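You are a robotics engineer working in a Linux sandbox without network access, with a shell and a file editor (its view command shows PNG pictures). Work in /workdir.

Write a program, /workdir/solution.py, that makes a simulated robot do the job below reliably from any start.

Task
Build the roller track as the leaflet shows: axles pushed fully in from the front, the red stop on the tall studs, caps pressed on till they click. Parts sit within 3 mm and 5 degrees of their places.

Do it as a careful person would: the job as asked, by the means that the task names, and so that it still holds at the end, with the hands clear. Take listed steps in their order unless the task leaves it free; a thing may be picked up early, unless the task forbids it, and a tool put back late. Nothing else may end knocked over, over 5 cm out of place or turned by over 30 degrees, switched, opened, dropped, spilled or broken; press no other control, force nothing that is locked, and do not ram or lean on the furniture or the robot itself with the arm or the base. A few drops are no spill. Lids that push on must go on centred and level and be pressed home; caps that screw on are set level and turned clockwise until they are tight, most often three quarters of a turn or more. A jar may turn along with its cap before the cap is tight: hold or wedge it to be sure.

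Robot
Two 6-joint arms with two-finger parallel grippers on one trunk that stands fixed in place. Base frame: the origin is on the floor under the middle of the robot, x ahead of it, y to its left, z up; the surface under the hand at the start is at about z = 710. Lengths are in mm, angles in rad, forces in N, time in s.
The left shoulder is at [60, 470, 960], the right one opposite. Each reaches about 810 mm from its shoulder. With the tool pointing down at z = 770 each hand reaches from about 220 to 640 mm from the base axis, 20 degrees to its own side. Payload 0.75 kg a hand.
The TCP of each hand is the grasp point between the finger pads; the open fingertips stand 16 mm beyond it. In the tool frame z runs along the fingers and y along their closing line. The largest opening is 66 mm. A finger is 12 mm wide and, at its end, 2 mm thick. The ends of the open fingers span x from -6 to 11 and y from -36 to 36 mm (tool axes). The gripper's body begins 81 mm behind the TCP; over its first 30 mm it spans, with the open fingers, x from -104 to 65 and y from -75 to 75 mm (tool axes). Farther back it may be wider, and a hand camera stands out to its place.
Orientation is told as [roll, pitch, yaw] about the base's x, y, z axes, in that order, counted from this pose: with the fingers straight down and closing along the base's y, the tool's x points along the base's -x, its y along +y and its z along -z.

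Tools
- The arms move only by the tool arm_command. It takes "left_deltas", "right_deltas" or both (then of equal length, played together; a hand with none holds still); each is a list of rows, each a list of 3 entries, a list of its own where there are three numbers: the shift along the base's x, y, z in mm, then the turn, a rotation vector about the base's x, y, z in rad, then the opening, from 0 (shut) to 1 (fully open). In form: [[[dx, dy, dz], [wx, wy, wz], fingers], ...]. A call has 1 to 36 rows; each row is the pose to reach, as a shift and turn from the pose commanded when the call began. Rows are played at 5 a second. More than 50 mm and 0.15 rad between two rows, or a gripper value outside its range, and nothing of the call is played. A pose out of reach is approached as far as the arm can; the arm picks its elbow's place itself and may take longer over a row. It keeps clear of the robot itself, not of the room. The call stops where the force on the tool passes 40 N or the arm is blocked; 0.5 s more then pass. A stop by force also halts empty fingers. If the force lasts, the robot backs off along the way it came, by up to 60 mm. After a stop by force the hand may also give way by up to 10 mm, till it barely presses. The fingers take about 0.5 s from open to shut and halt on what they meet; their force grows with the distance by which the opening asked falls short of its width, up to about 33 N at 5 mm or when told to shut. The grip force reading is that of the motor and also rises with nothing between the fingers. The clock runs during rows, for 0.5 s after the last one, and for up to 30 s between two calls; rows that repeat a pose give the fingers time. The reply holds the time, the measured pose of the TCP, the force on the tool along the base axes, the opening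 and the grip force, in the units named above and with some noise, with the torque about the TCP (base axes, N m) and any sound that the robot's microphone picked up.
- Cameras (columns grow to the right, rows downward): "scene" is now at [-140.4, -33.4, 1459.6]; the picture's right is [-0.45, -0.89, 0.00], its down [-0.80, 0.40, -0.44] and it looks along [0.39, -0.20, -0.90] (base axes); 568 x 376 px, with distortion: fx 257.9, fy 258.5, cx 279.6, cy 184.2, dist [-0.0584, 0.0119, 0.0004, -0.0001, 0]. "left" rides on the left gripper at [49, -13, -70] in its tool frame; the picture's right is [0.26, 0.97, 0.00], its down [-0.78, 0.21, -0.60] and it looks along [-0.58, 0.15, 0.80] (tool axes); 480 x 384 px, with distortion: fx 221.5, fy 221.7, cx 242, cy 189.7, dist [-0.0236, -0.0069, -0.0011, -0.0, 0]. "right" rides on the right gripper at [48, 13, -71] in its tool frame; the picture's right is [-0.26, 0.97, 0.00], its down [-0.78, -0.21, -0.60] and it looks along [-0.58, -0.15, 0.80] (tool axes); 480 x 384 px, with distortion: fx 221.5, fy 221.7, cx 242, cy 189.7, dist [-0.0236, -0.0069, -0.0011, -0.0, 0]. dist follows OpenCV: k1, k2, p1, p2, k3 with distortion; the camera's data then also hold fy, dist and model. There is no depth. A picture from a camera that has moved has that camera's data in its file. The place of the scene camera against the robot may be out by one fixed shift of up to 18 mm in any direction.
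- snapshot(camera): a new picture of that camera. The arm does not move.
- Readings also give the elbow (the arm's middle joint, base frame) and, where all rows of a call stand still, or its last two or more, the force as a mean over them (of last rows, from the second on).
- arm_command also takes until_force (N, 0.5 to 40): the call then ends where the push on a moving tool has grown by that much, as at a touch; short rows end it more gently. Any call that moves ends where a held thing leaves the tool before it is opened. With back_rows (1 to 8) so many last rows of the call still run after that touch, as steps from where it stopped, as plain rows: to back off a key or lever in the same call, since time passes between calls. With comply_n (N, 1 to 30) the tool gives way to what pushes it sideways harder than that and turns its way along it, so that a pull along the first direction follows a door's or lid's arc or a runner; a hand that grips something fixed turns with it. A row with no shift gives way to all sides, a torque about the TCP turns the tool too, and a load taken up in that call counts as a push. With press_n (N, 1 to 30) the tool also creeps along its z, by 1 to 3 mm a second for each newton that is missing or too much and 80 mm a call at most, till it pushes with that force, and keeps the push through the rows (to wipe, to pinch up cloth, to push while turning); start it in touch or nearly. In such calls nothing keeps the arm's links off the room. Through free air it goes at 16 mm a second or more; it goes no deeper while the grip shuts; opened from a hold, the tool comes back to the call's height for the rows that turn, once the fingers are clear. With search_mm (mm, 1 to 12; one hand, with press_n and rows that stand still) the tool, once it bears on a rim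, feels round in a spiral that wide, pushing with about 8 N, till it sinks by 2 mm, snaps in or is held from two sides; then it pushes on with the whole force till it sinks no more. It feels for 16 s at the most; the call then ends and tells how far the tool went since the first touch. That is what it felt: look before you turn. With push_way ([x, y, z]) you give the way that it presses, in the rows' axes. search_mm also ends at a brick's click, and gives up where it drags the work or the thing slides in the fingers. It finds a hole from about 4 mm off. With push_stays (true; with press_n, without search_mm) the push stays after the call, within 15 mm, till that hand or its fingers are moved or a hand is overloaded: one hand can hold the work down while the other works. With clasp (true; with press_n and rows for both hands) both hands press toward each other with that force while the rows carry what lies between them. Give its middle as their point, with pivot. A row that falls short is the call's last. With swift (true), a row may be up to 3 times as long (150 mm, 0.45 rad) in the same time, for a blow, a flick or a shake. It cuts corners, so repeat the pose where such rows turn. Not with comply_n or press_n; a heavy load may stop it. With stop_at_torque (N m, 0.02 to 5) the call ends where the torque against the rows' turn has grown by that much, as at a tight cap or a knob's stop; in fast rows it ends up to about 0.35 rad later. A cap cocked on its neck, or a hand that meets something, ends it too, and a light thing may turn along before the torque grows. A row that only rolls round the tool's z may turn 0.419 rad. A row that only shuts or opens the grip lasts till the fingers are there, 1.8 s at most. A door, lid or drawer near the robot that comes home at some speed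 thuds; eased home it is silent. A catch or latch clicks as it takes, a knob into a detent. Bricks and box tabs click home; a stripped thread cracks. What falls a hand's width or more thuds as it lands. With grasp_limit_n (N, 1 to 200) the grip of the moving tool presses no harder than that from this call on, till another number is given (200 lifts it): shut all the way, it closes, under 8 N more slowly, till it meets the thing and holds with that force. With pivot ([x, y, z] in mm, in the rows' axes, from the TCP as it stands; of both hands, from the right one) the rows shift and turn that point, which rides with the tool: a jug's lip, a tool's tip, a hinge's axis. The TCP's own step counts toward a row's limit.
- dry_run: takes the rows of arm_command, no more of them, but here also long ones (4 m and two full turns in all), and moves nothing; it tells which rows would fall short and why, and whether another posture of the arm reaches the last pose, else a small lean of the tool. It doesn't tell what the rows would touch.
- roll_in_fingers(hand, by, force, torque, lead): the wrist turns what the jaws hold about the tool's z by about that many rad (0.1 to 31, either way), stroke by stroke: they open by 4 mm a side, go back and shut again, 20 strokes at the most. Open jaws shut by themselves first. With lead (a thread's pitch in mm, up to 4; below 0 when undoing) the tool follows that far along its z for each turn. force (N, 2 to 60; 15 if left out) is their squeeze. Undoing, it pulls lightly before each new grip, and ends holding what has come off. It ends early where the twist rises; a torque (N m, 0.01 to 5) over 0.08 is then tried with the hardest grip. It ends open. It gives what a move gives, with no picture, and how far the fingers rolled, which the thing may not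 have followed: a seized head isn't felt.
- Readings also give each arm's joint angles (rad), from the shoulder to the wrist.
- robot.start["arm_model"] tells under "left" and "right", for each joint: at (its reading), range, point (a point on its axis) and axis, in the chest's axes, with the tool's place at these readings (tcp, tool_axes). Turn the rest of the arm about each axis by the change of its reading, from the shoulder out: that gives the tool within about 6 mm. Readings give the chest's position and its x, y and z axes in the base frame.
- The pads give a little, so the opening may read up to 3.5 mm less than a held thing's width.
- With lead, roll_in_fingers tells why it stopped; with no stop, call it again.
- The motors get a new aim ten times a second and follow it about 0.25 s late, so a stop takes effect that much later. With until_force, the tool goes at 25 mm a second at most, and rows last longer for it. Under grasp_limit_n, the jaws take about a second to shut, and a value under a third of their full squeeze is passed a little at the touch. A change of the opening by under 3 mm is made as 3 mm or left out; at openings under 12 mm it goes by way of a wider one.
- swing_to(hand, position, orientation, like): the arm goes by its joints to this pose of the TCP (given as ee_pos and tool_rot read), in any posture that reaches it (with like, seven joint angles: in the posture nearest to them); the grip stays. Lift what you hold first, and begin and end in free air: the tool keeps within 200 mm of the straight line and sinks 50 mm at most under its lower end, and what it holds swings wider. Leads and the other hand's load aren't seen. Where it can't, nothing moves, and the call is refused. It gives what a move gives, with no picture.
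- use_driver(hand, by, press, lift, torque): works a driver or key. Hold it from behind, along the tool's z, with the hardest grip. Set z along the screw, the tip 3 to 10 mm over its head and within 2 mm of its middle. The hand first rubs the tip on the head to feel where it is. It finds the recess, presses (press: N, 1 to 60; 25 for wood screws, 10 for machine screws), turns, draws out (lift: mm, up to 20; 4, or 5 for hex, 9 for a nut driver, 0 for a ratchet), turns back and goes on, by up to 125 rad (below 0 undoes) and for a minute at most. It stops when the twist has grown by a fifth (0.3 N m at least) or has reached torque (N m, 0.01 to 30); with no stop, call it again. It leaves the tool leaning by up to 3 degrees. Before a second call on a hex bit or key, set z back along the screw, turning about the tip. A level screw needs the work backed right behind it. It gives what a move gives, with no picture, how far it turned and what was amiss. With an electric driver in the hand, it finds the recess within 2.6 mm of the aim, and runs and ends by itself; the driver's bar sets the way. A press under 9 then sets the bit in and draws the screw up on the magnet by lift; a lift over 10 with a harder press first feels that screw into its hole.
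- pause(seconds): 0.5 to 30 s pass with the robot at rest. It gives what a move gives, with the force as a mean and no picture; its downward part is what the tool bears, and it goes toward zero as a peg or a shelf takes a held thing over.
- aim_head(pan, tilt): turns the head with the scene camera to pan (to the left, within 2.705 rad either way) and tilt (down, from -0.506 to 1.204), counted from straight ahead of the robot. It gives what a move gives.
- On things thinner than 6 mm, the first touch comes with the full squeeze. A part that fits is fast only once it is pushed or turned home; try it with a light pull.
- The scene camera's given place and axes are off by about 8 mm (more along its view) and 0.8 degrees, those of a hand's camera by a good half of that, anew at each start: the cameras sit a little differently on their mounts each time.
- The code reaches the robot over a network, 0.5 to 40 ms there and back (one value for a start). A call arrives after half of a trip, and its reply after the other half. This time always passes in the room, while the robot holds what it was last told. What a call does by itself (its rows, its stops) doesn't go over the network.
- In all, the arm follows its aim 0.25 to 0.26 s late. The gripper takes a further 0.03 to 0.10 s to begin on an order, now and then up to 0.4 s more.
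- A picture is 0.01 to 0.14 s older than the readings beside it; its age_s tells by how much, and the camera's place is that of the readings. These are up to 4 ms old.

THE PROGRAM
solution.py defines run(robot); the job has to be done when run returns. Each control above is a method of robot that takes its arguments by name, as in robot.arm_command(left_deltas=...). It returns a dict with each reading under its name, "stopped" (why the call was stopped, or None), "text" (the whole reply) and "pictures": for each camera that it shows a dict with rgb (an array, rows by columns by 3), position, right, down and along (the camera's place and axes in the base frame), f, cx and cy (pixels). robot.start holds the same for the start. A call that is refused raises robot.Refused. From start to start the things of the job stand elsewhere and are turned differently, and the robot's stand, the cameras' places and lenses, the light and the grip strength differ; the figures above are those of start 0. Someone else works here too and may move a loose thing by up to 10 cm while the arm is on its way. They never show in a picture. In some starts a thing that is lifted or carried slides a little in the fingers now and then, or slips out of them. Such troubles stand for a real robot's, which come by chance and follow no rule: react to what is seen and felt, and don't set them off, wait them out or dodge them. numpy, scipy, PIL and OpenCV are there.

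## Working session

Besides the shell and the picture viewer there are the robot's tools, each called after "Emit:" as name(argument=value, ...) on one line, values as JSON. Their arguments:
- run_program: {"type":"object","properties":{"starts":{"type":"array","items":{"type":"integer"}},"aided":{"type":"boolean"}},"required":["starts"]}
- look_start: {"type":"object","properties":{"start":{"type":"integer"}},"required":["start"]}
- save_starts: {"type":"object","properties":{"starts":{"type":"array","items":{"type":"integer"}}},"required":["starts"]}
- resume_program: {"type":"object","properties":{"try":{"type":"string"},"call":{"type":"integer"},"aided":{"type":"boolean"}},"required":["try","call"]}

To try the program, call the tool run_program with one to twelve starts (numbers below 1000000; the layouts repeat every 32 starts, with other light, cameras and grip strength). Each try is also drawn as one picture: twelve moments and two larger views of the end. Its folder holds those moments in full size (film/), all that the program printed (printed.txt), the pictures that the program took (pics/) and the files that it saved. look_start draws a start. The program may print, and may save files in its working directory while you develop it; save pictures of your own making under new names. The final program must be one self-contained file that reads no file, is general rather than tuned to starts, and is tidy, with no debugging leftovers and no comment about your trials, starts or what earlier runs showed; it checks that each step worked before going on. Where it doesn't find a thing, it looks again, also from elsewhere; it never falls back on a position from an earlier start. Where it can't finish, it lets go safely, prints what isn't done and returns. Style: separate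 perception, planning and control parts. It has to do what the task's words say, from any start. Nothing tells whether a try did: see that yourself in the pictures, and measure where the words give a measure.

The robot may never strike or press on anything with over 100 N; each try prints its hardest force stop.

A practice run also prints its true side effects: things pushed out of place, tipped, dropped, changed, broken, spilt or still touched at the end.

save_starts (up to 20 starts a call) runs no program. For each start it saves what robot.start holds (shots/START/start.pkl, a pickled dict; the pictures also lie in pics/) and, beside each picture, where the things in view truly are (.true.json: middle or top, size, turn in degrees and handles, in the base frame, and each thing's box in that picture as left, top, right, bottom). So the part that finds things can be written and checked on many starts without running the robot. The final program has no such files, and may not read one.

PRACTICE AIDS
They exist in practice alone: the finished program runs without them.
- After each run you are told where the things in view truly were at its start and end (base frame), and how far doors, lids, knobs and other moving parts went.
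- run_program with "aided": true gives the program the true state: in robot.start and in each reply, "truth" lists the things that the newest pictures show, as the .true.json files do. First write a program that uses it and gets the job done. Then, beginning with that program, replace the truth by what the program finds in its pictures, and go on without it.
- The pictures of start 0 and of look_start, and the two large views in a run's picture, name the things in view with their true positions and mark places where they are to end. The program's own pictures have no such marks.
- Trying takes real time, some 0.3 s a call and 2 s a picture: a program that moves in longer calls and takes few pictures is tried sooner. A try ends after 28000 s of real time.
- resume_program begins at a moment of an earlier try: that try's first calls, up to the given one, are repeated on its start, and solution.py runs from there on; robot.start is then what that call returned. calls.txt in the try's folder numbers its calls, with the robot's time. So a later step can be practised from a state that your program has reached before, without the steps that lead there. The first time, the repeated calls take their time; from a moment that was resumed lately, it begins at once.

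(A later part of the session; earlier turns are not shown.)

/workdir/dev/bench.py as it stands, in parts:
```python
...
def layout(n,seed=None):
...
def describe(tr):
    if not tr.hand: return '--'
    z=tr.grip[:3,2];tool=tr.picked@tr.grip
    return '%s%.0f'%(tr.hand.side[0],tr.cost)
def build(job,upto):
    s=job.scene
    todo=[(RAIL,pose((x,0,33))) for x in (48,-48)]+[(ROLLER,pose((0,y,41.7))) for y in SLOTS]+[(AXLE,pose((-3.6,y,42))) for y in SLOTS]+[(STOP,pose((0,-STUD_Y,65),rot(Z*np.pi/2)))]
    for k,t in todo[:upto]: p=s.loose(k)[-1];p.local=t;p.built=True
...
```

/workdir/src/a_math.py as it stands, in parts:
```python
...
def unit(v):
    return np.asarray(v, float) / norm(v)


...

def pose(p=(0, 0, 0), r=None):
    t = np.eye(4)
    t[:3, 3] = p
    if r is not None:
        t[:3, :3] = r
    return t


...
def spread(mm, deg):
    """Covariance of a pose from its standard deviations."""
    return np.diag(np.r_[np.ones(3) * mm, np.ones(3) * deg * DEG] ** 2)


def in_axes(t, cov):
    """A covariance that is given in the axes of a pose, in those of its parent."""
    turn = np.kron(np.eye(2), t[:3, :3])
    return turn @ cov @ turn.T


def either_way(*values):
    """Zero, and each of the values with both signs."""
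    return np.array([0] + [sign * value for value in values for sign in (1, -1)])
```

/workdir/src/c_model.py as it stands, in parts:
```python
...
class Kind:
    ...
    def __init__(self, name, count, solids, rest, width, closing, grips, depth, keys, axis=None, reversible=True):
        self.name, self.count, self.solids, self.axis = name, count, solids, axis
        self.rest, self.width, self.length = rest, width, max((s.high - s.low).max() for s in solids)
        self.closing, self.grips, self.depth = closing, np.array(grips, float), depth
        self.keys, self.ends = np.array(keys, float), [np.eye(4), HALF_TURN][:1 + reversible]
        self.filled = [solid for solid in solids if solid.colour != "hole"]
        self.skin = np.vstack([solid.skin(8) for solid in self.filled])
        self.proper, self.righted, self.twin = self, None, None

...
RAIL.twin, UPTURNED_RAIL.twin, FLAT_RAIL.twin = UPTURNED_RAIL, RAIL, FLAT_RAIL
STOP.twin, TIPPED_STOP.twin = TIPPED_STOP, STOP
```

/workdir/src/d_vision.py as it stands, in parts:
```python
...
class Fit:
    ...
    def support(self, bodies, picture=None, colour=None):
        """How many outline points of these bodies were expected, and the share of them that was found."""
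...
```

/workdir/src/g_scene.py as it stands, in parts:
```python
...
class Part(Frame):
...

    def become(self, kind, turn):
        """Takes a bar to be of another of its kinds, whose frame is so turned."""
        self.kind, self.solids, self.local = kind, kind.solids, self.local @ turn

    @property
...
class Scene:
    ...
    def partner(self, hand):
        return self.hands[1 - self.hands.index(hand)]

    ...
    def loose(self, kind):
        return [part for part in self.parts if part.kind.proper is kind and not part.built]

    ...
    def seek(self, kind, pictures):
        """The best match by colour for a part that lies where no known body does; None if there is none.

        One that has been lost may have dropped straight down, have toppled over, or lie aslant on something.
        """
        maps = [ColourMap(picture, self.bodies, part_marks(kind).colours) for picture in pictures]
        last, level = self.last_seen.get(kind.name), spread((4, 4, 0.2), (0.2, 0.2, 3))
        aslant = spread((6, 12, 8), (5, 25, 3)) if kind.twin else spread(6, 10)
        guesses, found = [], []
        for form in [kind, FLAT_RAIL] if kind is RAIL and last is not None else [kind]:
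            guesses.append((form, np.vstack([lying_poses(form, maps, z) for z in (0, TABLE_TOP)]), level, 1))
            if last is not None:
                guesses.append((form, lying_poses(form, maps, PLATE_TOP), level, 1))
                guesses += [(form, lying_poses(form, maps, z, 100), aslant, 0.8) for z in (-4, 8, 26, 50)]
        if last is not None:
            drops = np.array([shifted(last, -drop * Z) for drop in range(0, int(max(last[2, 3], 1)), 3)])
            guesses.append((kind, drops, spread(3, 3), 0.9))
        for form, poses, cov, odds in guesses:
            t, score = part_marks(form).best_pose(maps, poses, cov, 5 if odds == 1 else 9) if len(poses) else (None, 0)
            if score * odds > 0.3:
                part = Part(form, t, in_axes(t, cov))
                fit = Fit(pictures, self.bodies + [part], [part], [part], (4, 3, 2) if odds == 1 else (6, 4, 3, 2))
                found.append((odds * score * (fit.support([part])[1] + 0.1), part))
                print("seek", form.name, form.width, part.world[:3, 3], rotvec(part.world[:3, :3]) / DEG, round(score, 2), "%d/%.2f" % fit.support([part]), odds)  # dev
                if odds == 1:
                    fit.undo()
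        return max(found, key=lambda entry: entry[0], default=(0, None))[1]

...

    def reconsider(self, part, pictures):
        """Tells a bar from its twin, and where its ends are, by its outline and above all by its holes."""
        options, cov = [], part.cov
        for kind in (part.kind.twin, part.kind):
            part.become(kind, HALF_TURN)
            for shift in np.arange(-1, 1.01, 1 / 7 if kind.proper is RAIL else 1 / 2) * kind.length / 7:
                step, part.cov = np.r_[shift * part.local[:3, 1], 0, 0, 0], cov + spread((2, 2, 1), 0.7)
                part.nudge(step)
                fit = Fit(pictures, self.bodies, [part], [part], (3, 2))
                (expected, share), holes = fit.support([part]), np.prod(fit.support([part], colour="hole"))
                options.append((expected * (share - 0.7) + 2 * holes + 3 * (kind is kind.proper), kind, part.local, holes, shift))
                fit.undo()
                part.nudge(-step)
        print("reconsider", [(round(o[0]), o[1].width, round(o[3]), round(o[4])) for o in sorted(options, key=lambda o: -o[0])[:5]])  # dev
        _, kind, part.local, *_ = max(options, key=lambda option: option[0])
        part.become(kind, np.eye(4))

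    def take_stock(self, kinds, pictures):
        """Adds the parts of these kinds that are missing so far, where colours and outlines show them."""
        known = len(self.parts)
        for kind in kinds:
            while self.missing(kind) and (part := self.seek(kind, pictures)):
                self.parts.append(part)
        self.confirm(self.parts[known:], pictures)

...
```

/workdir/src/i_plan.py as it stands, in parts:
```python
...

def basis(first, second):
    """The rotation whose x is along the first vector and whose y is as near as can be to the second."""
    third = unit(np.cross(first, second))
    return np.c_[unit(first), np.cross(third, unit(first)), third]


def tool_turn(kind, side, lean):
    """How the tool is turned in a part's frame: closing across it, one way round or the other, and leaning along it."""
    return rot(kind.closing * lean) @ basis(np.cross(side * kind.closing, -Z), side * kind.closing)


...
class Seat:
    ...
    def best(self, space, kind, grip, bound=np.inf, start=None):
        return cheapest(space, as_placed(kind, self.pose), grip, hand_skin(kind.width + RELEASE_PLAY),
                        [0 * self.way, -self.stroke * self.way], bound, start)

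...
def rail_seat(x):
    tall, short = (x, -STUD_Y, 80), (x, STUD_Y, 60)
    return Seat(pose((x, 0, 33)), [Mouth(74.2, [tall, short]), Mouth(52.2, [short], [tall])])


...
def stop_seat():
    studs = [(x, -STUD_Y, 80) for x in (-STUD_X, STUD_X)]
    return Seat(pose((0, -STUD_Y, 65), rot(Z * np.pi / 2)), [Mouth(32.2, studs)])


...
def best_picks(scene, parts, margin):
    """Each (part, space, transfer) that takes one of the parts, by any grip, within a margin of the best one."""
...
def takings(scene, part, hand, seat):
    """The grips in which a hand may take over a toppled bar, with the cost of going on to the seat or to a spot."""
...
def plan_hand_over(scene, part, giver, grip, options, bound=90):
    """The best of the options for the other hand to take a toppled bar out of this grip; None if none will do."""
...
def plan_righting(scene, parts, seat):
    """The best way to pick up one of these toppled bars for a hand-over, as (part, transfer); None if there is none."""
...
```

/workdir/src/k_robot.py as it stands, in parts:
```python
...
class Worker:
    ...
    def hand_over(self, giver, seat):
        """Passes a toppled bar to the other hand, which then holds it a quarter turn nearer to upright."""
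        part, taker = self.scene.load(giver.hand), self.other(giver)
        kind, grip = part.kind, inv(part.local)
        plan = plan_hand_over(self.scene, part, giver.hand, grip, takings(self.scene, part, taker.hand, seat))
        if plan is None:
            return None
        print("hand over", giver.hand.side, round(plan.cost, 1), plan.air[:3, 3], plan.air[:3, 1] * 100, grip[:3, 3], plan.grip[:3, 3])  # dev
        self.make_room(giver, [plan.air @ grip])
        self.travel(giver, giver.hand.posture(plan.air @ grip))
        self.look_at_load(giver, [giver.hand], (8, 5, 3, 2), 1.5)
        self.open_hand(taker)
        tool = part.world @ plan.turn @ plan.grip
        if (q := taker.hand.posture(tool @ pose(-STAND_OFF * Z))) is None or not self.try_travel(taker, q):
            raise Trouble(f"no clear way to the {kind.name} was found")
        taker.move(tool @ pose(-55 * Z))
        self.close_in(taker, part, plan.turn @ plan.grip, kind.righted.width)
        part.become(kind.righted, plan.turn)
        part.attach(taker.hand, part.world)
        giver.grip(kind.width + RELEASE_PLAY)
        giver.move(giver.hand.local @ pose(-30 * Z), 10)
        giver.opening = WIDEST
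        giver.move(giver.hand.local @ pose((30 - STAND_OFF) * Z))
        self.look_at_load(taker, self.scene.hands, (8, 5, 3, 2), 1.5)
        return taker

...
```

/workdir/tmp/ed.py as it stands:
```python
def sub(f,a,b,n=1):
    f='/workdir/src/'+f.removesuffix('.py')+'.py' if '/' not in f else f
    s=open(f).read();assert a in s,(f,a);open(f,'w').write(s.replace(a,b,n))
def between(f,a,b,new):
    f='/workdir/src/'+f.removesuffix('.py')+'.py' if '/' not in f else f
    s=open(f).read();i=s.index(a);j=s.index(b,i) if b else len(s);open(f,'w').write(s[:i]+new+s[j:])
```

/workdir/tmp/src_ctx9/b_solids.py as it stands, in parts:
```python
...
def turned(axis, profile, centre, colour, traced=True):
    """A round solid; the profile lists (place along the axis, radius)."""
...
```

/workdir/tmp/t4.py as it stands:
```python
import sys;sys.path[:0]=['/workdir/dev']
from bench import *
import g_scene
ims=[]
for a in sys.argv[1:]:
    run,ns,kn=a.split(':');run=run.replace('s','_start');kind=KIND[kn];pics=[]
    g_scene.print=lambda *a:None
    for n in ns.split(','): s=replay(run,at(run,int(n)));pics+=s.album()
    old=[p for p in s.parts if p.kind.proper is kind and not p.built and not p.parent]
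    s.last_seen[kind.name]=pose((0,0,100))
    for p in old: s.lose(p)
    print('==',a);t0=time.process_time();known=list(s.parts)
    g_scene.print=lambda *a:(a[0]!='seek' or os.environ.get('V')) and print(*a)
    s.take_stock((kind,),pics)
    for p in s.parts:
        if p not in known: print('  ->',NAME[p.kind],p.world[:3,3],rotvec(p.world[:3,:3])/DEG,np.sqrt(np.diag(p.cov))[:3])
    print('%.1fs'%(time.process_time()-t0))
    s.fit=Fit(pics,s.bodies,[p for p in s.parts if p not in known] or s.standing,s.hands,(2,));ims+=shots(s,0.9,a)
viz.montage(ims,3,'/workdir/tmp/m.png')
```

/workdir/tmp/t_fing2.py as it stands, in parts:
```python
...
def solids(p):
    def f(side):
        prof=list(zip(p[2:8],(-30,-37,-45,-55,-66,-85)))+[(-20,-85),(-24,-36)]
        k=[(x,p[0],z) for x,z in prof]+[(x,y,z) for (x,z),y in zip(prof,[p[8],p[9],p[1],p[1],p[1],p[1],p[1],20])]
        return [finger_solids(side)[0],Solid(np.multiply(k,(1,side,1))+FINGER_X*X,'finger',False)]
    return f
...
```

```bash
cd /workdir && cat > tmp/e8.py <<'E'
from ed import *
between('i_plan','def basis(first, second):','def tool_turn(','')
sub('a_math','''def pose(''','''def basis(first, second):
    """The rotation whose x is along the first vector and whose y is as near as can be to the second."""
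    third = unit(np.cross(first, second))
    return np.c_[unit(first), np.cross(third, unit(first)), third]


def pose(''')
sub('c_model','self.proper, self.righted, self.twin = self, None, None','self.proper, self.outlines, self.righted, self.twin = self, [self], None, None')
sub('c_model','STOP.twin, TIPPED_STOP.twin = TIPPED_STOP, STOP','STOP.twin, TIPPED_STOP.twin, RAIL.outlines = TIPPED_STOP, STOP, [RAIL, FLAT_RAIL]')
sub('g_scene','for form in [kind, FLAT_RAIL] if kind is RAIL and last is not None else [kind]:','for form in [kind] if last is None else kind.outlines:')
sub('g_scene','''    def become(self, kind, turn):
        """Takes a bar to be of another of its kinds, whose frame is so turned."""
        self.kind, self.solids, self.local = kind, kind.solids, self.local @ turn
''','''    def become(self, kind, local):
        """Takes a bar to be of another of its kinds."""
        self.kind, self.solids, self.local = kind, kind.solids, local
''')
sub('k_robot','part.become(kind.righted, plan.turn)','part.become(kind.righted, part.local @ plan.turn)')
between('g_scene','    def reconsider(self, part, pictures):','    def take_stock(','''    def choose(self, part, options, cov, pictures, windows):
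        """Makes a bar that one of the (kind, pose, bonus) options whose outline, and holes above all, fit best."""
        fitted = []
        for kind, local, bonus in options:
            part.become(kind, local)
            part.cov = in_axes(local, cov)
            fit = Fit(pictures, self.bodies, [part], [part], windows)
            (expected, share), holes = fit.support([part]), np.prod(fit.support([part], colour="hole"))
            fitted.append((expected * (share - 0.5 + bonus) + 2 * holes, kind, part.local))
        print("choose", [(round(o[0]), round(o[1].width), round(o[2][1, 3]), round(np.arcsin(o[2][2, 0]) / DEG)) for o in sorted(fitted, key=lambda o: -o[0])[:5]])  # dev
        part.become(*max(fitted, key=lambda entry: entry[0])[1:])

    def reconsider(self, part, pictures):
        """Settles how far a bar is rolled over, then which of the twins it is and where its ends are."""
        along, kind = part.local[:3, 1], part.kind.proper
        level = pose(part.local[:3, 3], basis(np.cross(along, Z), along))
        rolled = [(form, level @ pose(r=rot(roll * DEG * Y)), 0.1 * (roll == 0))
                  for form in kind.outlines for roll in either_way(15, 30, 45)]
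        self.choose(part, rolled, spread(4, (2, 6, 2)), pictures, (6, 4, 3, 2))
        shifted_twins = [(form, part.local @ pose(shift * Y) @ turn, 0.02 * (form is kind))
                         for form, turn in ((part.kind, np.eye(4)), (part.kind.twin, HALF_TURN))
                         for shift in either_way(*np.arange(6, kind.length / 7, 6))]
        self.choose(part, shifted_twins, spread(2, 1), pictures, (3, 2))

''')
E
PYTHONPATH=$PYTHONPATH:tmp python3 tmp/e8.py && python3 tmp/t4.py 020s14:74,76,78:rail 020s14:78,80,86:rail 020s14:74,80,86:rail 030s115:957,959:stop 024s38:867,869:stop 030s99:57,64:rail 2>&1 | sed 's/np.float64//g' | grep -v choose | cut -c1-170
```

```text
== 020s14:74,76,78:rail
rail [-103.6  -18.8    7.2] 157 0.95
rail [ 8.1 13.7 34.1] 605 0.95
  -> flat_rail [-103.6  -18.8    7.2] [  2.7   0.6 179.8] [2.  2.  0.3]
  -> upturned_rail [ 8.1 13.7 34.1] [ 34.5   0.1 176.6] [2.  2.  0.2]
17.2s
== 020s14:78,80,86:rail
rail [-103.8  -19.3    7. ] 433 0.98
rail [ 8.1 13.7 34.1] 432 0.96
  -> flat_rail [-103.8  -19.3    7. ] [ -0.   -0.7 179.9] [2.  2.  0.3]
  -> upturned_rail [ 8.1 13.7 34.1] [ -34.2    0.1 -176.7] [2.  2.  0.2]
15.6s
== 020s14:74,80,86:rail
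rail [-103.9  -19.     7.3] 499 1.0
rail [ 7.9 13.7 34.3] 412 0.96
  -> flat_rail [-103.9  -19.     7.3] [  0.7   0.3 179.6] [2.  2.  0.2]
  -> upturned_rail [ 7.9 13.7 34.3] [ -34.5    0.1 -176.6] [2.  2.  0.2]
15.4s
== 030s115:957,959:stop
stop [110.9 -43.2  12.3] 172 0.76
  -> stop [110.9 -43.2  12.3] [ 3.6 52.3 -6.9] [2.  2.  0.3]
1.3s
== 024s38:867,869:stop
stop [102.6  -5.8  10.2] 119 0.98
  -> stop [102.6  -5.8  10.2] [ 0.  -0.8 -0.3] [2.  2.  0.3]
1.2s
== 030s99:57,64:rail
rail [-191.    -0.3    6.6] 504 0.99
rail [-134.4   -0.4    6.5] 325 0.82
  -> flat_rail [-191.    -0.3    6.6] [   0.2   -0.1 -180. ] [2.  2.  0.2]
  -> flat_rail [-134.4   -0.4    6.5] [ -0.4  -0.  179.8] [2.  2.  0.2]
9.2s
```

```bash
cd /workdir && cat > tmp/e9.py <<'E'
from ed import *
sub('g_scene','''            (expected, share), holes = fit.support([part]), np.prod(fit.support([part], colour="hole"))
            fitted.append((expected * (share - 0.5 + bonus) + 2 * holes, kind, part.local))
''','''            (expected, share), holes = (fit.support([part], None, name) for name in (kind.solids[0].colour, "hole"))
            fitted.append((expected * (share - 0.75 + bonus) + 2 * np.prod(holes), kind, part.local))
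''')
E
PYTHONPATH=$PYTHONPATH:tmp python3 tmp/e9.py && python3 tmp/t4.py 020s14:78,80,86:rail 030s115:957,959:stop 030s115:957:stop 030s115:957,959,962:stop 024s38:867,869:stop 024s78:1098,1100,1102:axle 2>&1 | sed 's/np.float64//g' | grep -v choose | cut -c1-170
cat > tmp/t6.py <<'E'
import sys;sys.path[:0]=['/workdir/dev']
from bench import *
import i_plan
def trial(n,kind,t,upto):
    job,c=layout(n);s=job.scene;build(job,upto)
    p=s.loose(kind.proper)[-1];p.become(kind,t);seat=rail_seat(48) if kind.proper is RAIL else stop_seat()
    t0=time.process_time();plan=plan_righting(s,[p],seat);out='%d %s %s: '%(n,NAME[kind],t[:3,3])
    if not plan: print(out,'NONE',len(best_picks(s,[p],20)),'%.0fs'%(time.process_time()-t0),flush=True);return
    tr=plan[1];out+=describe(tr)+' y%.0f (%.0fs)'%(tr.grip[1,3],time.process_time()-t0);hand,grip=tr.hand,tr.grip
    while p.kind.righted:
        t0=time.process_time();h=plan_hand_over(s,p,hand,grip,takings(s,p,s.partner(hand),seat))
        if not h: out+=' NO HANDOVER';break
        hand,grip=s.partner(hand),h.grip;p.become(p.kind.righted,p.local)
        out+=' -> %s%.0f y%.0f lean %.0f bar %s (%.0fs)'%(hand.side[0],h.cost,grip[1,3],np.arcsin(grip[1,2])/DEG,(h.air[:3,1]*10).round(),time.process_time()-t0)
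    print(out,flush=True)
for n in (19,14,0):
    trial(n,TIPPED_STOP,pose((112,-28,10),rot(-7*DEG*Z)),14)
    trial(n,FLAT_RAIL,pose((-104,-19,7)),0)
    trial(n,FLAT_RAIL,pose((-104,-19,7))@HALF_TURN,0)
    trial(n,UPTURNED_RAIL,pose((8,14,34),rot(np.array([34.5,0.1,176.6])*DEG)),0)
E
timeout 500 python3 tmp/t6.py
```

```text
== 020s14:78,80,86:rail
rail [-103.8  -19.3    7. ] 433 0.98
rail [ 8.1 13.7 34.1] 432 0.96
  -> flat_rail [-103.8  -19.3    7. ] [ -0.   -0.7 179.9] [2.  2.  0.3]
  -> upturned_rail [ 8.1 13.7 34.1] [ -34.2    0.1 -176.7] [2.  2.  0.2]
15.1s
== 030s115:957,959:stop
stop [112.5 -28.7   9. ] 170 0.95
  -> tipped_stop [112.5 -28.7   9. ] [  0.1   0.2 172.4] [2.  2.  0.3]
1.3s
== 030s115:957:stop
stop [111.4 -28.   10.5] 42 0.95
  -> tipped_stop [111.4 -28.   10.5] [ -0.    6.2 168.6] [2.2 2.1 1. ]
0.6s
== 030s115:957,959,962:stop
stop [111.4 -29.3  10.8] 347 0.68
  -> tipped_stop [111.4 -29.3  10.8] [ -0.8   2.5 171.5] [2.  2.  0.2]
2.1s
== 024s38:867,869:stop
stop [102.6  -5.8  10.2] 119 0.98
  -> stop [102.6  -5.8  10.2] [ 0.  -0.8 -0.3] [2.  2.  0.3]
1.2s
== 024s78:1098,1100,1102:axle
axle [ -30.7 -146.7   22.2] 62 0.29
5.4s
19 tipped_stop [112. -28.  10.]: r13 y-22 (12s) -> l19 y-20 lean 25 bar [ 8.  6. -1.] (1s)
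19 flat_rail [-104.  -19.    7.]:  NONE 20 11s
19 flat_rail [-104.  -19.    7.]:  NONE 20 11s
19 upturned_rail [ 8. 14. 34.]: r20 y34 (2s) -> l4 y-4 lean 0 bar [-10.  -2.   2.] (0s) -> r20 y35 lean -35 bar [ 8. -4.  4.] (2s)
14 tipped_stop [112. -28.  10.]: r2 y1 (34s) -> l19 y37 lean -35 bar [ 8. -2. -5.] (1s)
14 flat_rail [-104.  -19.    7.]: l127 y59 (6s) -> r5 y4 lean 0 bar [8. 4. 4.] (1s)
14 flat_rail [-104.  -19.    7.]: l127 y-59 (6s) -> r5 y2 lean 15 bar [ 8. -2. -5.] (1s)
14 upturned_rail [ 8. 14. 34.]: r10 y34 (5s) -> l5 y-4 lean 0 bar [-10.  -2.   2.] (0s) -> r15 y34 lean -15 bar [8. 2. 6.] (2s)
0 tipped_stop [112. -28.  10.]: r4 y1 (31s) -> l23 y51 lean -45 bar [ 7. -4. -6.] (1s)
0 flat_rail [-104.  -19.    7.]:  NONE 22 10s
0 flat_rail [-104.  -19.    7.]:  NONE 21 9s
0 upturned_rail [ 8. 14. 34.]: r11 y34 (4s) -> l4 y-4 lean 0 bar [-10.  -2.   2.] (0s) -> r15 y34 lean -15 bar [8. 2. 6.] (1s)
```

```bash
cd /workdir && ls && wc -l src/*.py && cat tmp/t6.py && cat dev/stub.py
```

```text
build.py
dev
pics
runs
shots
solution.py
src
start0
tmp
    83 src/a_math.py
   108 src/b_solids.py
   112 src/c_model.py
   369 src/d_vision.py
    77 src/e_chain.py
    72 src/f_hand.py
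   415 src/g_scene.py
   128 src/h_space.py
   354 src/i_plan.py
   124 src/j_arm.py
   277 src/k_robot.py
   321 src/l_job.py
  2440 total
import sys;sys.path[:0]=['/workdir/dev']
from bench import *
import i_plan
def trial(n,kind,t,upto):
    job,c=layout(n);s=job.scene;build(job,upto)
    p=s.loose(kind.proper)[-1];p.become(kind,t);seat=rail_seat(48) if kind.proper is RAIL else stop_seat()
    t0=time.process_time();plan=plan_righting(s,[p],seat);out='%d %s %s: '%(n,NAME[kind],t[:3,3])
    if not plan: print(out,'NONE',len(best_picks(s,[p],20)),'%.0fs'%(time.process_time()-t0),flush=True);return
    tr=plan[1];out+=describe(tr)+' y%.0f (%.0fs)'%(tr.grip[1,3],time.process_time()-t0);hand,grip=tr.hand,tr.grip
    while p.kind.righted:
        t0=time.process_time();h=plan_hand_over(s,p,hand,grip,takings(s,p,s.partner(hand),seat))
        if not h: out+=' NO HANDOVER';break
        hand,grip=s.partner(hand),h.grip;p.become(p.kind.righted,p.local)
        out+=' -> %s%.0f y%.0f lean %.0f bar %s (%.0fs)'%(hand.side[0],h.cost,grip[1,3],np.arcsin(grip[1,2])/DEG,(h.air[:3,1]*10).round(),time.process_time()-t0)
    print(out,flush=True)
for n in (19,14,0):
    trial(n,TIPPED_STOP,pose((112,-28,10),rot(-7*DEG*Z)),14)
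    trial(n,FLAT_RAIL,pose((-104,-19,7)),0)
    trial(n,FLAT_RAIL,pose((-104,-19,7))@HALF_TURN,0)
    trial(n,UPTURNED_RAIL,pose((8,14,34),rot(np.array([34.5,0.1,176.6])*DEG)),0)
import sys;sys.path[:0]=['/workdir/src','/workdir/dev']
from harness import *
from l_job import *
def run(robot): main(robot, lambda r: steps(r, Job))
```

```bash
cd /workdir && cat src/a_math.py src/b_solids.py src/c_model.py
```

```text
from collections import namedtuple
from copy import copy
from functools import cache
from itertools import product, takewhile

import cv2
import numpy as np
from scipy.linalg import block_diag
from scipy.spatial import ConvexHull, cKDTree
from scipy.spatial.transform import Rotation

cv2.setNumThreads(1)
X, Y, Z = np.eye(3)
DEG = np.pi / 180


def norm(v):
    return float(np.linalg.norm(v))


def unit(v):
    return np.asarray(v, float) / norm(v)


def rot(w):
    """Rotation matrix of a rotation vector."""
    return cv2.Rodrigues(np.asarray(w, float))[0]


def rotvec(r):
    return Rotation.from_matrix(r).as_rotvec()


def basis(first, second):
    """The rotation whose x is along the first vector and whose y is as near as can be to the second."""
    third = unit(np.cross(first, second))
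    return np.c_[unit(first), np.cross(third, unit(first)), third]


def pose(p=(0, 0, 0), r=None):
    t = np.eye(4)
    t[:3, 3] = p
    if r is not None:
        t[:3, :3] = r
    return t


def inv(t):
    return pose(-t[:3, 3] @ t[:3, :3], t[:3, :3].T)


def apply(t, points):
    return np.asarray(points, float) @ t[:3, :3].T + t[:3, 3]


def nudged(t, step):
    """The pose shifted by step[:3] and turned about its own origin by step[3:], in its parent's axes."""
    return pose(t[:3, 3] + step[:3], rot(step[3:]) @ t[:3, :3])


def shifted(t, shift):
    return pose(t[:3, 3] + shift, t[:3, :3])


def gap(goal, t):
    """The step for which nudged(t, step) is the goal."""
    return np.r_[goal[:3, 3] - t[:3, 3], rotvec(goal[:3, :3] @ t[:3, :3].T)]


def spread(mm, deg):
    """Covariance of a pose from its standard deviations."""
    return np.diag(np.r_[np.ones(3) * mm, np.ones(3) * deg * DEG] ** 2)


def in_axes(t, cov):
    """A covariance that is given in the axes of a pose, in those of its parent."""
    turn = np.kron(np.eye(2), t[:3, :3])
    return turn @ cov @ turn.T


def either_way(*values):
    """Zero, and each of the values with both signs."""
    return np.array([0] + [sign * value for value in values for sign in (1, -1)])
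from a_math import *


class Solid:
    """A convex piece of one colour, with points sampled along its edges."""

    def __init__(self, corners, colour, traced=True):
        self.corners = np.array(corners, float)
        self.colour, self.traced = colour, traced
        hull = ConvexHull(self.corners)
        planes, face = np.unique(hull.equations.round(4) + 0.0, axis=0, return_inverse=True)
        self.normals, self.offsets = planes[:, :3], planes[:, 3]
        self.low, self.high = self.corners.min(0), self.corners.max(0)
        self.centre = (self.low + self.high) / 2
        self.radius = np.linalg.norm(self.corners - self.centre, axis=1).max()
        points, tangents, faces = [], [], []
        for i, j, k in ((i, j, k) for i, near in enumerate(hull.neighbors) for k, j in enumerate(near) if j > i):
            if self.normals[face[i]] @ self.normals[face[j]] > 0.9999:
                continue
            a, b = self.corners[np.delete(hull.simplices[i], k)]
            n = int(norm(b - a) / 1.5) + 1
            points += [a + (b - a) * (s + 0.5) / n for s in range(n)]
            tangents += [unit(b - a)] * n
            faces += [(face[i], face[j])] * n
        self.points, self.tangents, self.faces = np.array(points), np.array(tangents), np.array(faces)
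        first, second = self.normals[self.faces[:, 0]], self.normals[self.faces[:, 1]]
        self.outward = first + second
        self.sharp = (first * second).sum(1) < 0.3

    def outline(self, eye):
        """Indices of the edge points seen from the eye, and which of them are creases."""
        facing = (self.normals @ eye + self.offsets > 0)[self.faces]
        crease = facing.all(1) & self.sharp
        seen = np.flatnonzero((facing[:, 0] != facing[:, 1]) | crease)
        return seen, crease[seen]

    def hit(self, eye, rays):
        """Indices of the unit rays that come near the solid, and the distance to it along each (infinite: a miss)."""
        to_centre = self.centre - eye
        tangent = to_centre @ to_centre - self.radius ** 2
        near = np.flatnonzero(rays @ to_centre > (tangent ** 0.5 if tangent > 0 else -np.inf))
        if not len(near):
            return near, near
        slope = self.normals @ rays[near].T
        t = -(self.normals @ eye + self.offsets)[:, None] / np.where(np.abs(slope) < 1e-9, 1e-9, slope)
        enter, leave = np.where(slope < 0, t, -np.inf).max(0), np.where(slope >= 0, t, np.inf).min(0)
        return near, np.where((enter < leave) & (enter > 0), enter, np.inf)

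    def clearance(self, points):
        """How far each point lies outside the solid, at the least; negative inside."""
        beyond = np.linalg.norm(points - np.clip(points, self.low, self.high), axis=1)
        return np.maximum((points @ self.normals.T + self.offsets).max(1), np.where(beyond > 0, beyond, -np.inf))

    def skin(self, spacing):
        """Points spread over the surface."""
        points = [self.corners]
        for a, b, c in self.corners[ConvexHull(self.corners).simplices]:
            n = int(max(norm(b - a), norm(c - a), norm(c - b)) * 3 / spacing) + 1
            u, v = np.mgrid[0:n + 1, 0:n + 1].reshape(2, -1, 1) / n
            points.append((a + u * (b - a) + v * (c - a))[(u + v)[:, 0] <= 1])
        points = np.vstack(points)
        outermost = points[np.argsort(-np.linalg.norm(points - self.corners.mean(0), axis=1))]
        return outermost[np.unique(outermost // spacing, axis=0, return_index=True)[1]]

    def shell(self, outward, spacing=None):
        """Points about so far outside the surface; some dozens unless their spacing is given."""
        scale = np.maximum(1 + 2 * outward / (self.high - self.low), 0.3)
        return self.centre + (self.skin(spacing or self.radius / 8 + 4) - self.centre) * scale


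def box(xs, ys, zs, colour, traced=False):
    return Solid([(x, y, z) for x in xs for y in ys for z in zs], colour, traced)


def turned(axis, profile, centre, colour, traced=True):
    """A round solid; the profile lists (place along the axis, radius)."""
    sides = 24 if max(r for _, r in profile) > 6 else 12
    u = unit(np.cross(axis, Z if abs(axis[2]) < 0.5 else X))
    angles = np.arange(sides) * 2 * np.pi / sides
    ring = (np.outer(np.cos(angles), u) + np.outer(np.sin(angles), np.cross(axis, u))) / np.sinc(1 / sides)
    return Solid(np.vstack([ring * r + axis * s for s, r in profile]) + centre, colour, traced)


def hole(normal, radius, centre):
    """The dark mouth of a hole, as a thin disc on a face."""
    return turned(normal, [(-0.05, radius), (0.05, radius)], centre, "hole")


class Frame:
    """A rigid thing. Its pose in its parent is known to within cov; with no cov it is taken as exact."""

    def __init__(self, local, cov=None, parent=None, solids=()):
        self.local, self.cov, self.parent, self.solids = local, cov, parent, solids

    @property
    def world(self):
        return self.local if self.parent is None else self.parent.world @ self.local

    @property
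    def lineage(self):
        return [self] + (self.parent.lineage if self.parent else [])

    def freedom(self):
        """The frame that this estimate places, and how a step of the estimate moves that frame."""
        return self, np.eye(6)

    def nudge(self, step):
        self.local = nudged(self.local, step)
from b_solids import *

# The kit's frame has its origin on the board under the middle of the base plate; x to the back, y to the left.
TABLE_TOP, PLATE_TOP, RAIL_TOP, STOP_TOP = -12, 12, 54, 76
STUD_X, STUD_Y, STUD_OVERHANG = 48, 143.1, 10.2
SLOTS = (np.arange(6) - 2.5) * 42
AXLE_HEIGHT, SHAFT_RADIUS = 42.2, 3.4
BOARD = box((-204.6, 119.2), (-350, 350), (TABLE_TOP, 0), "board", True)
PLATE = box((-62, 62), (-159.5, 159.5), (0, PLATE_TOP), "plate", True)
RUNNERS = [pose((x, y, 15)) for x in (-129.5, -17.5) for y in (200, 258, 316)]
SADDLES = [pose((x, y, 12.3)) for x in (-114, 38) for y in (-215, -265, -315)]
# The fingers in the tool's frame: the x of their middle, the z of their ends, and their widest opening.
FINGER_X, FINGER_END, WIDEST = 3.5, 16, 66


def kit_solids():
    solids = [BOARD, PLATE]
    for x in (-STUD_X, STUD_X):
        for y, top in ((STUD_Y, RAIL_TOP), (-STUD_Y, STOP_TOP)):
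            solids.append(turned(Z, [(PLATE_TOP, 3), (top + STUD_OVERHANG, 3)], (x, y, 0), "steel", False))
    for x in (-24, 24):
        solids.append(box((x - 2.85, x + 2.85), (-131, 131), (PLATE_TOP, 25.8), "black", True))
        for y in np.arange(-3, 4) * 42:
            solids.append(Solid([(x + a * 2.85, y + b * half, z) for a in (-1, 1) for b in (-1, 1)
                                 for half, z in ((5.05, 25.8), (5.05, 42.5), (1, 47.1))], "black"))
    for x, y, _ in (runner[:3, 3] for runner in RUNNERS):
        solids.append(box((x - 32, x + 32), (y - 13, y + 13), (0, 3.5), "wood"))
    for x, y, _ in (saddle[:3, 3] for saddle in SADDLES):
        solids += [box((x + at - 4, x + at + 4), (y - 9.5, y + 9.5), (0, 11), "wood") for at in (-35, 42)]
    return solids


def room_solids():
    """The table, the leaflet on its stand, and the back of the table, which the hands keep out of."""
    leaflet = [(x, y, z) for y in (-212, 212) for x, z in ((126, TABLE_TOP), (280, 256), (325, TABLE_TOP))]
    return [box((-400, 600), (-600, 900), (-60, TABLE_TOP), "other"), Solid(leaflet, "other", False),
            box((150, 600), (370, 900), (TABLE_TOP, 300), "other")]


def finger_solids(side):
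    """One finger, with its pad at y = 0."""
    tip = [(x, y, FINGER_END) for x in (-4.9, 4.9) for y in (0, 1.8)]
    wedge = tip + [(19.5, 5, -33.6), (15.4, 24.5, -36), (-23.3, 5, -36), (-23.3, 20, -36)]
    knuckle = [(x, y, z) for y in (7, 23.5)
               for x, z in ((17, -34), (27, -45), (28, -55), (22, -66), (16, -85), (-20, -85), (-24, -36))]
    return [Solid(np.multiply(corners, (1, side, 1)) + FINGER_X * X, "finger", corners is wedge)
            for corners in (wedge, knuckle)]


def hand_solids():
    """The slide that carries the fingers, the motor behind it, and the bracket."""
    return [box((-30, 32), (-75, 75), (-111, -81), "other"), box((-32, 32), (-32, 32), (-200, -111), "other"),
            box((-104, -32), (-34, 34), (-155, -100), "other")]


def camera_solid():
    return box((32, 66), (-24, 24), (-98, -66), "other")


QUARTER_ROLL, HALF_TURN = pose(r=rot(Y * np.pi / 2)), pose(r=rot(Z * np.pi))


class Kind:
    """A kind of part: its shape, how it rests, how it is gripped, and the points that have to line up with its seat.

    A bar that has toppled over counts as another kind. Its twin is the kind whose outline can't be told from its own.
    """

    def __init__(self, name, count, solids, rest, width, closing, grips, depth, keys, axis=None, reversible=True):
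        self.name, self.count, self.solids, self.axis = name, count, solids, axis
        self.rest, self.width, self.length = rest, width, max((s.high - s.low).max() for s in solids)
        self.closing, self.grips, self.depth = closing, np.array(grips, float), depth
        self.keys, self.ends = np.array(keys, float), [np.eye(4), HALF_TURN][:1 + reversible]
        self.filled = [solid for solid in solids if solid.colour != "hole"]
        self.skin = np.vstack([solid.skin(8) for solid in self.filled])
        self.proper, self.outlines, self.righted, self.twin = self, [self], None, None

    def toppled(self, offsets, height, depth, reversible=True):
        """The kind that this bar becomes as it rolls over by a quarter turn; it is gripped so far along and up it."""
        solids = [Solid(apply(QUARTER_ROLL, solid.corners), solid.colour) for solid in self.solids]
        half, grips = solids[0].high, [(0, y, height) for y in either_way(*offsets)]
        kind = Kind(self.name, self.count, solids, pose(half * Z), 2 * half[0], X, grips, depth, self.keys, None,
                    reversible)
        kind.proper, kind.righted = self.proper, self
        return kind


RAIL = Kind("rail", 2, [box((-7, 7), (-155, 155), (-21, 21), "blue", True)]
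            + [hole(Z, 3.5, (0, y, z)) for y in (-STUD_Y, STUD_Y) for z in (-21, 21)]
            + [hole(X, 4, (x, y, AXLE_HEIGHT - PLATE_TOP - 21)) for x in (-7, 7) for y in SLOTS],
            rest=pose(21 * Z), width=14, closing=X, grips=[(0, y, 10) for y in either_way(15, 30)], depth=12,
            keys=[(0, -STUD_Y, -21), (0, STUD_Y, -21)])
STOP = Kind("stop", 1, [box((-10, 10), (-59, 59), (-11, 11), "red", True)]
            + [hole(Z, 3.5, (0, y, z)) for y in (-STUD_X, STUD_X) for z in (-11, 11)],
            rest=pose(11 * Z), width=20, closing=X, grips=[(0, y, 3) for y in either_way(20, 35, 48)], depth=8,
            keys=[(0, -STUD_X, -11), (0, STUD_X, -11)])
ROLLER = Kind("roller", 6, [turned(X, [(-40, 15), (40, 15)], (0, 0, 0), "orange")]
              + [hole(X, 4.2, (x, 0, 0)) for x in (-40, 40)],
              rest=pose(15 * Z), width=30, closing=Y, grips=[(0, 0, 0)], depth=5.5,
              keys=[(-40, 0, 0), (40, 0, 0)], axis=X)
AXLE = Kind("axle", 6, [turned(X, [(-63.5, 8), (-51.4, 8)], (0, 0, 0), "black"),
                        turned(X, [(-51.4, SHAFT_RADIUS), (60.5, SHAFT_RADIUS), (63.5, 1.5)], (0, 0, 0), "steel")],
            rest=pose(5.8 * Z, rot(2.45 * DEG * Y)), width=16, closing=Y, grips=[(-59, 0, 0)], depth=6,
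            keys=[(63.5, 0, 0), (0, 0, 0)], axis=X, reversible=False)
CAP = Kind("cap", 4, [turned(Z, [(-8.5, 9), (6, 9), (8.5, 6.5)], (0, 0, 0), "yellow")],
           rest=pose(8.5 * Z), width=18, closing=Y, grips=[(0, 0, 1)], depth=5,
           keys=[(0, 0, -8.5)], axis=Z, reversible=False)
KINDS = (ROLLER, RAIL, STOP, CAP, AXLE)
FLAT_RAIL, TIPPED_STOP = RAIL.toppled((15, 30, 50), 0, 4.5, False), STOP.toppled((20, 35, 48), 3, 8)
UPTURNED_RAIL = FLAT_RAIL.toppled((15, 30), 10, 12)
RAIL.twin, UPTURNED_RAIL.twin, FLAT_RAIL.twin = UPTURNED_RAIL, RAIL, FLAT_RAIL
STOP.twin, TIPPED_STOP.twin, RAIL.outlines = TIPPED_STOP, STOP, [RAIL, FLAT_RAIL]
```

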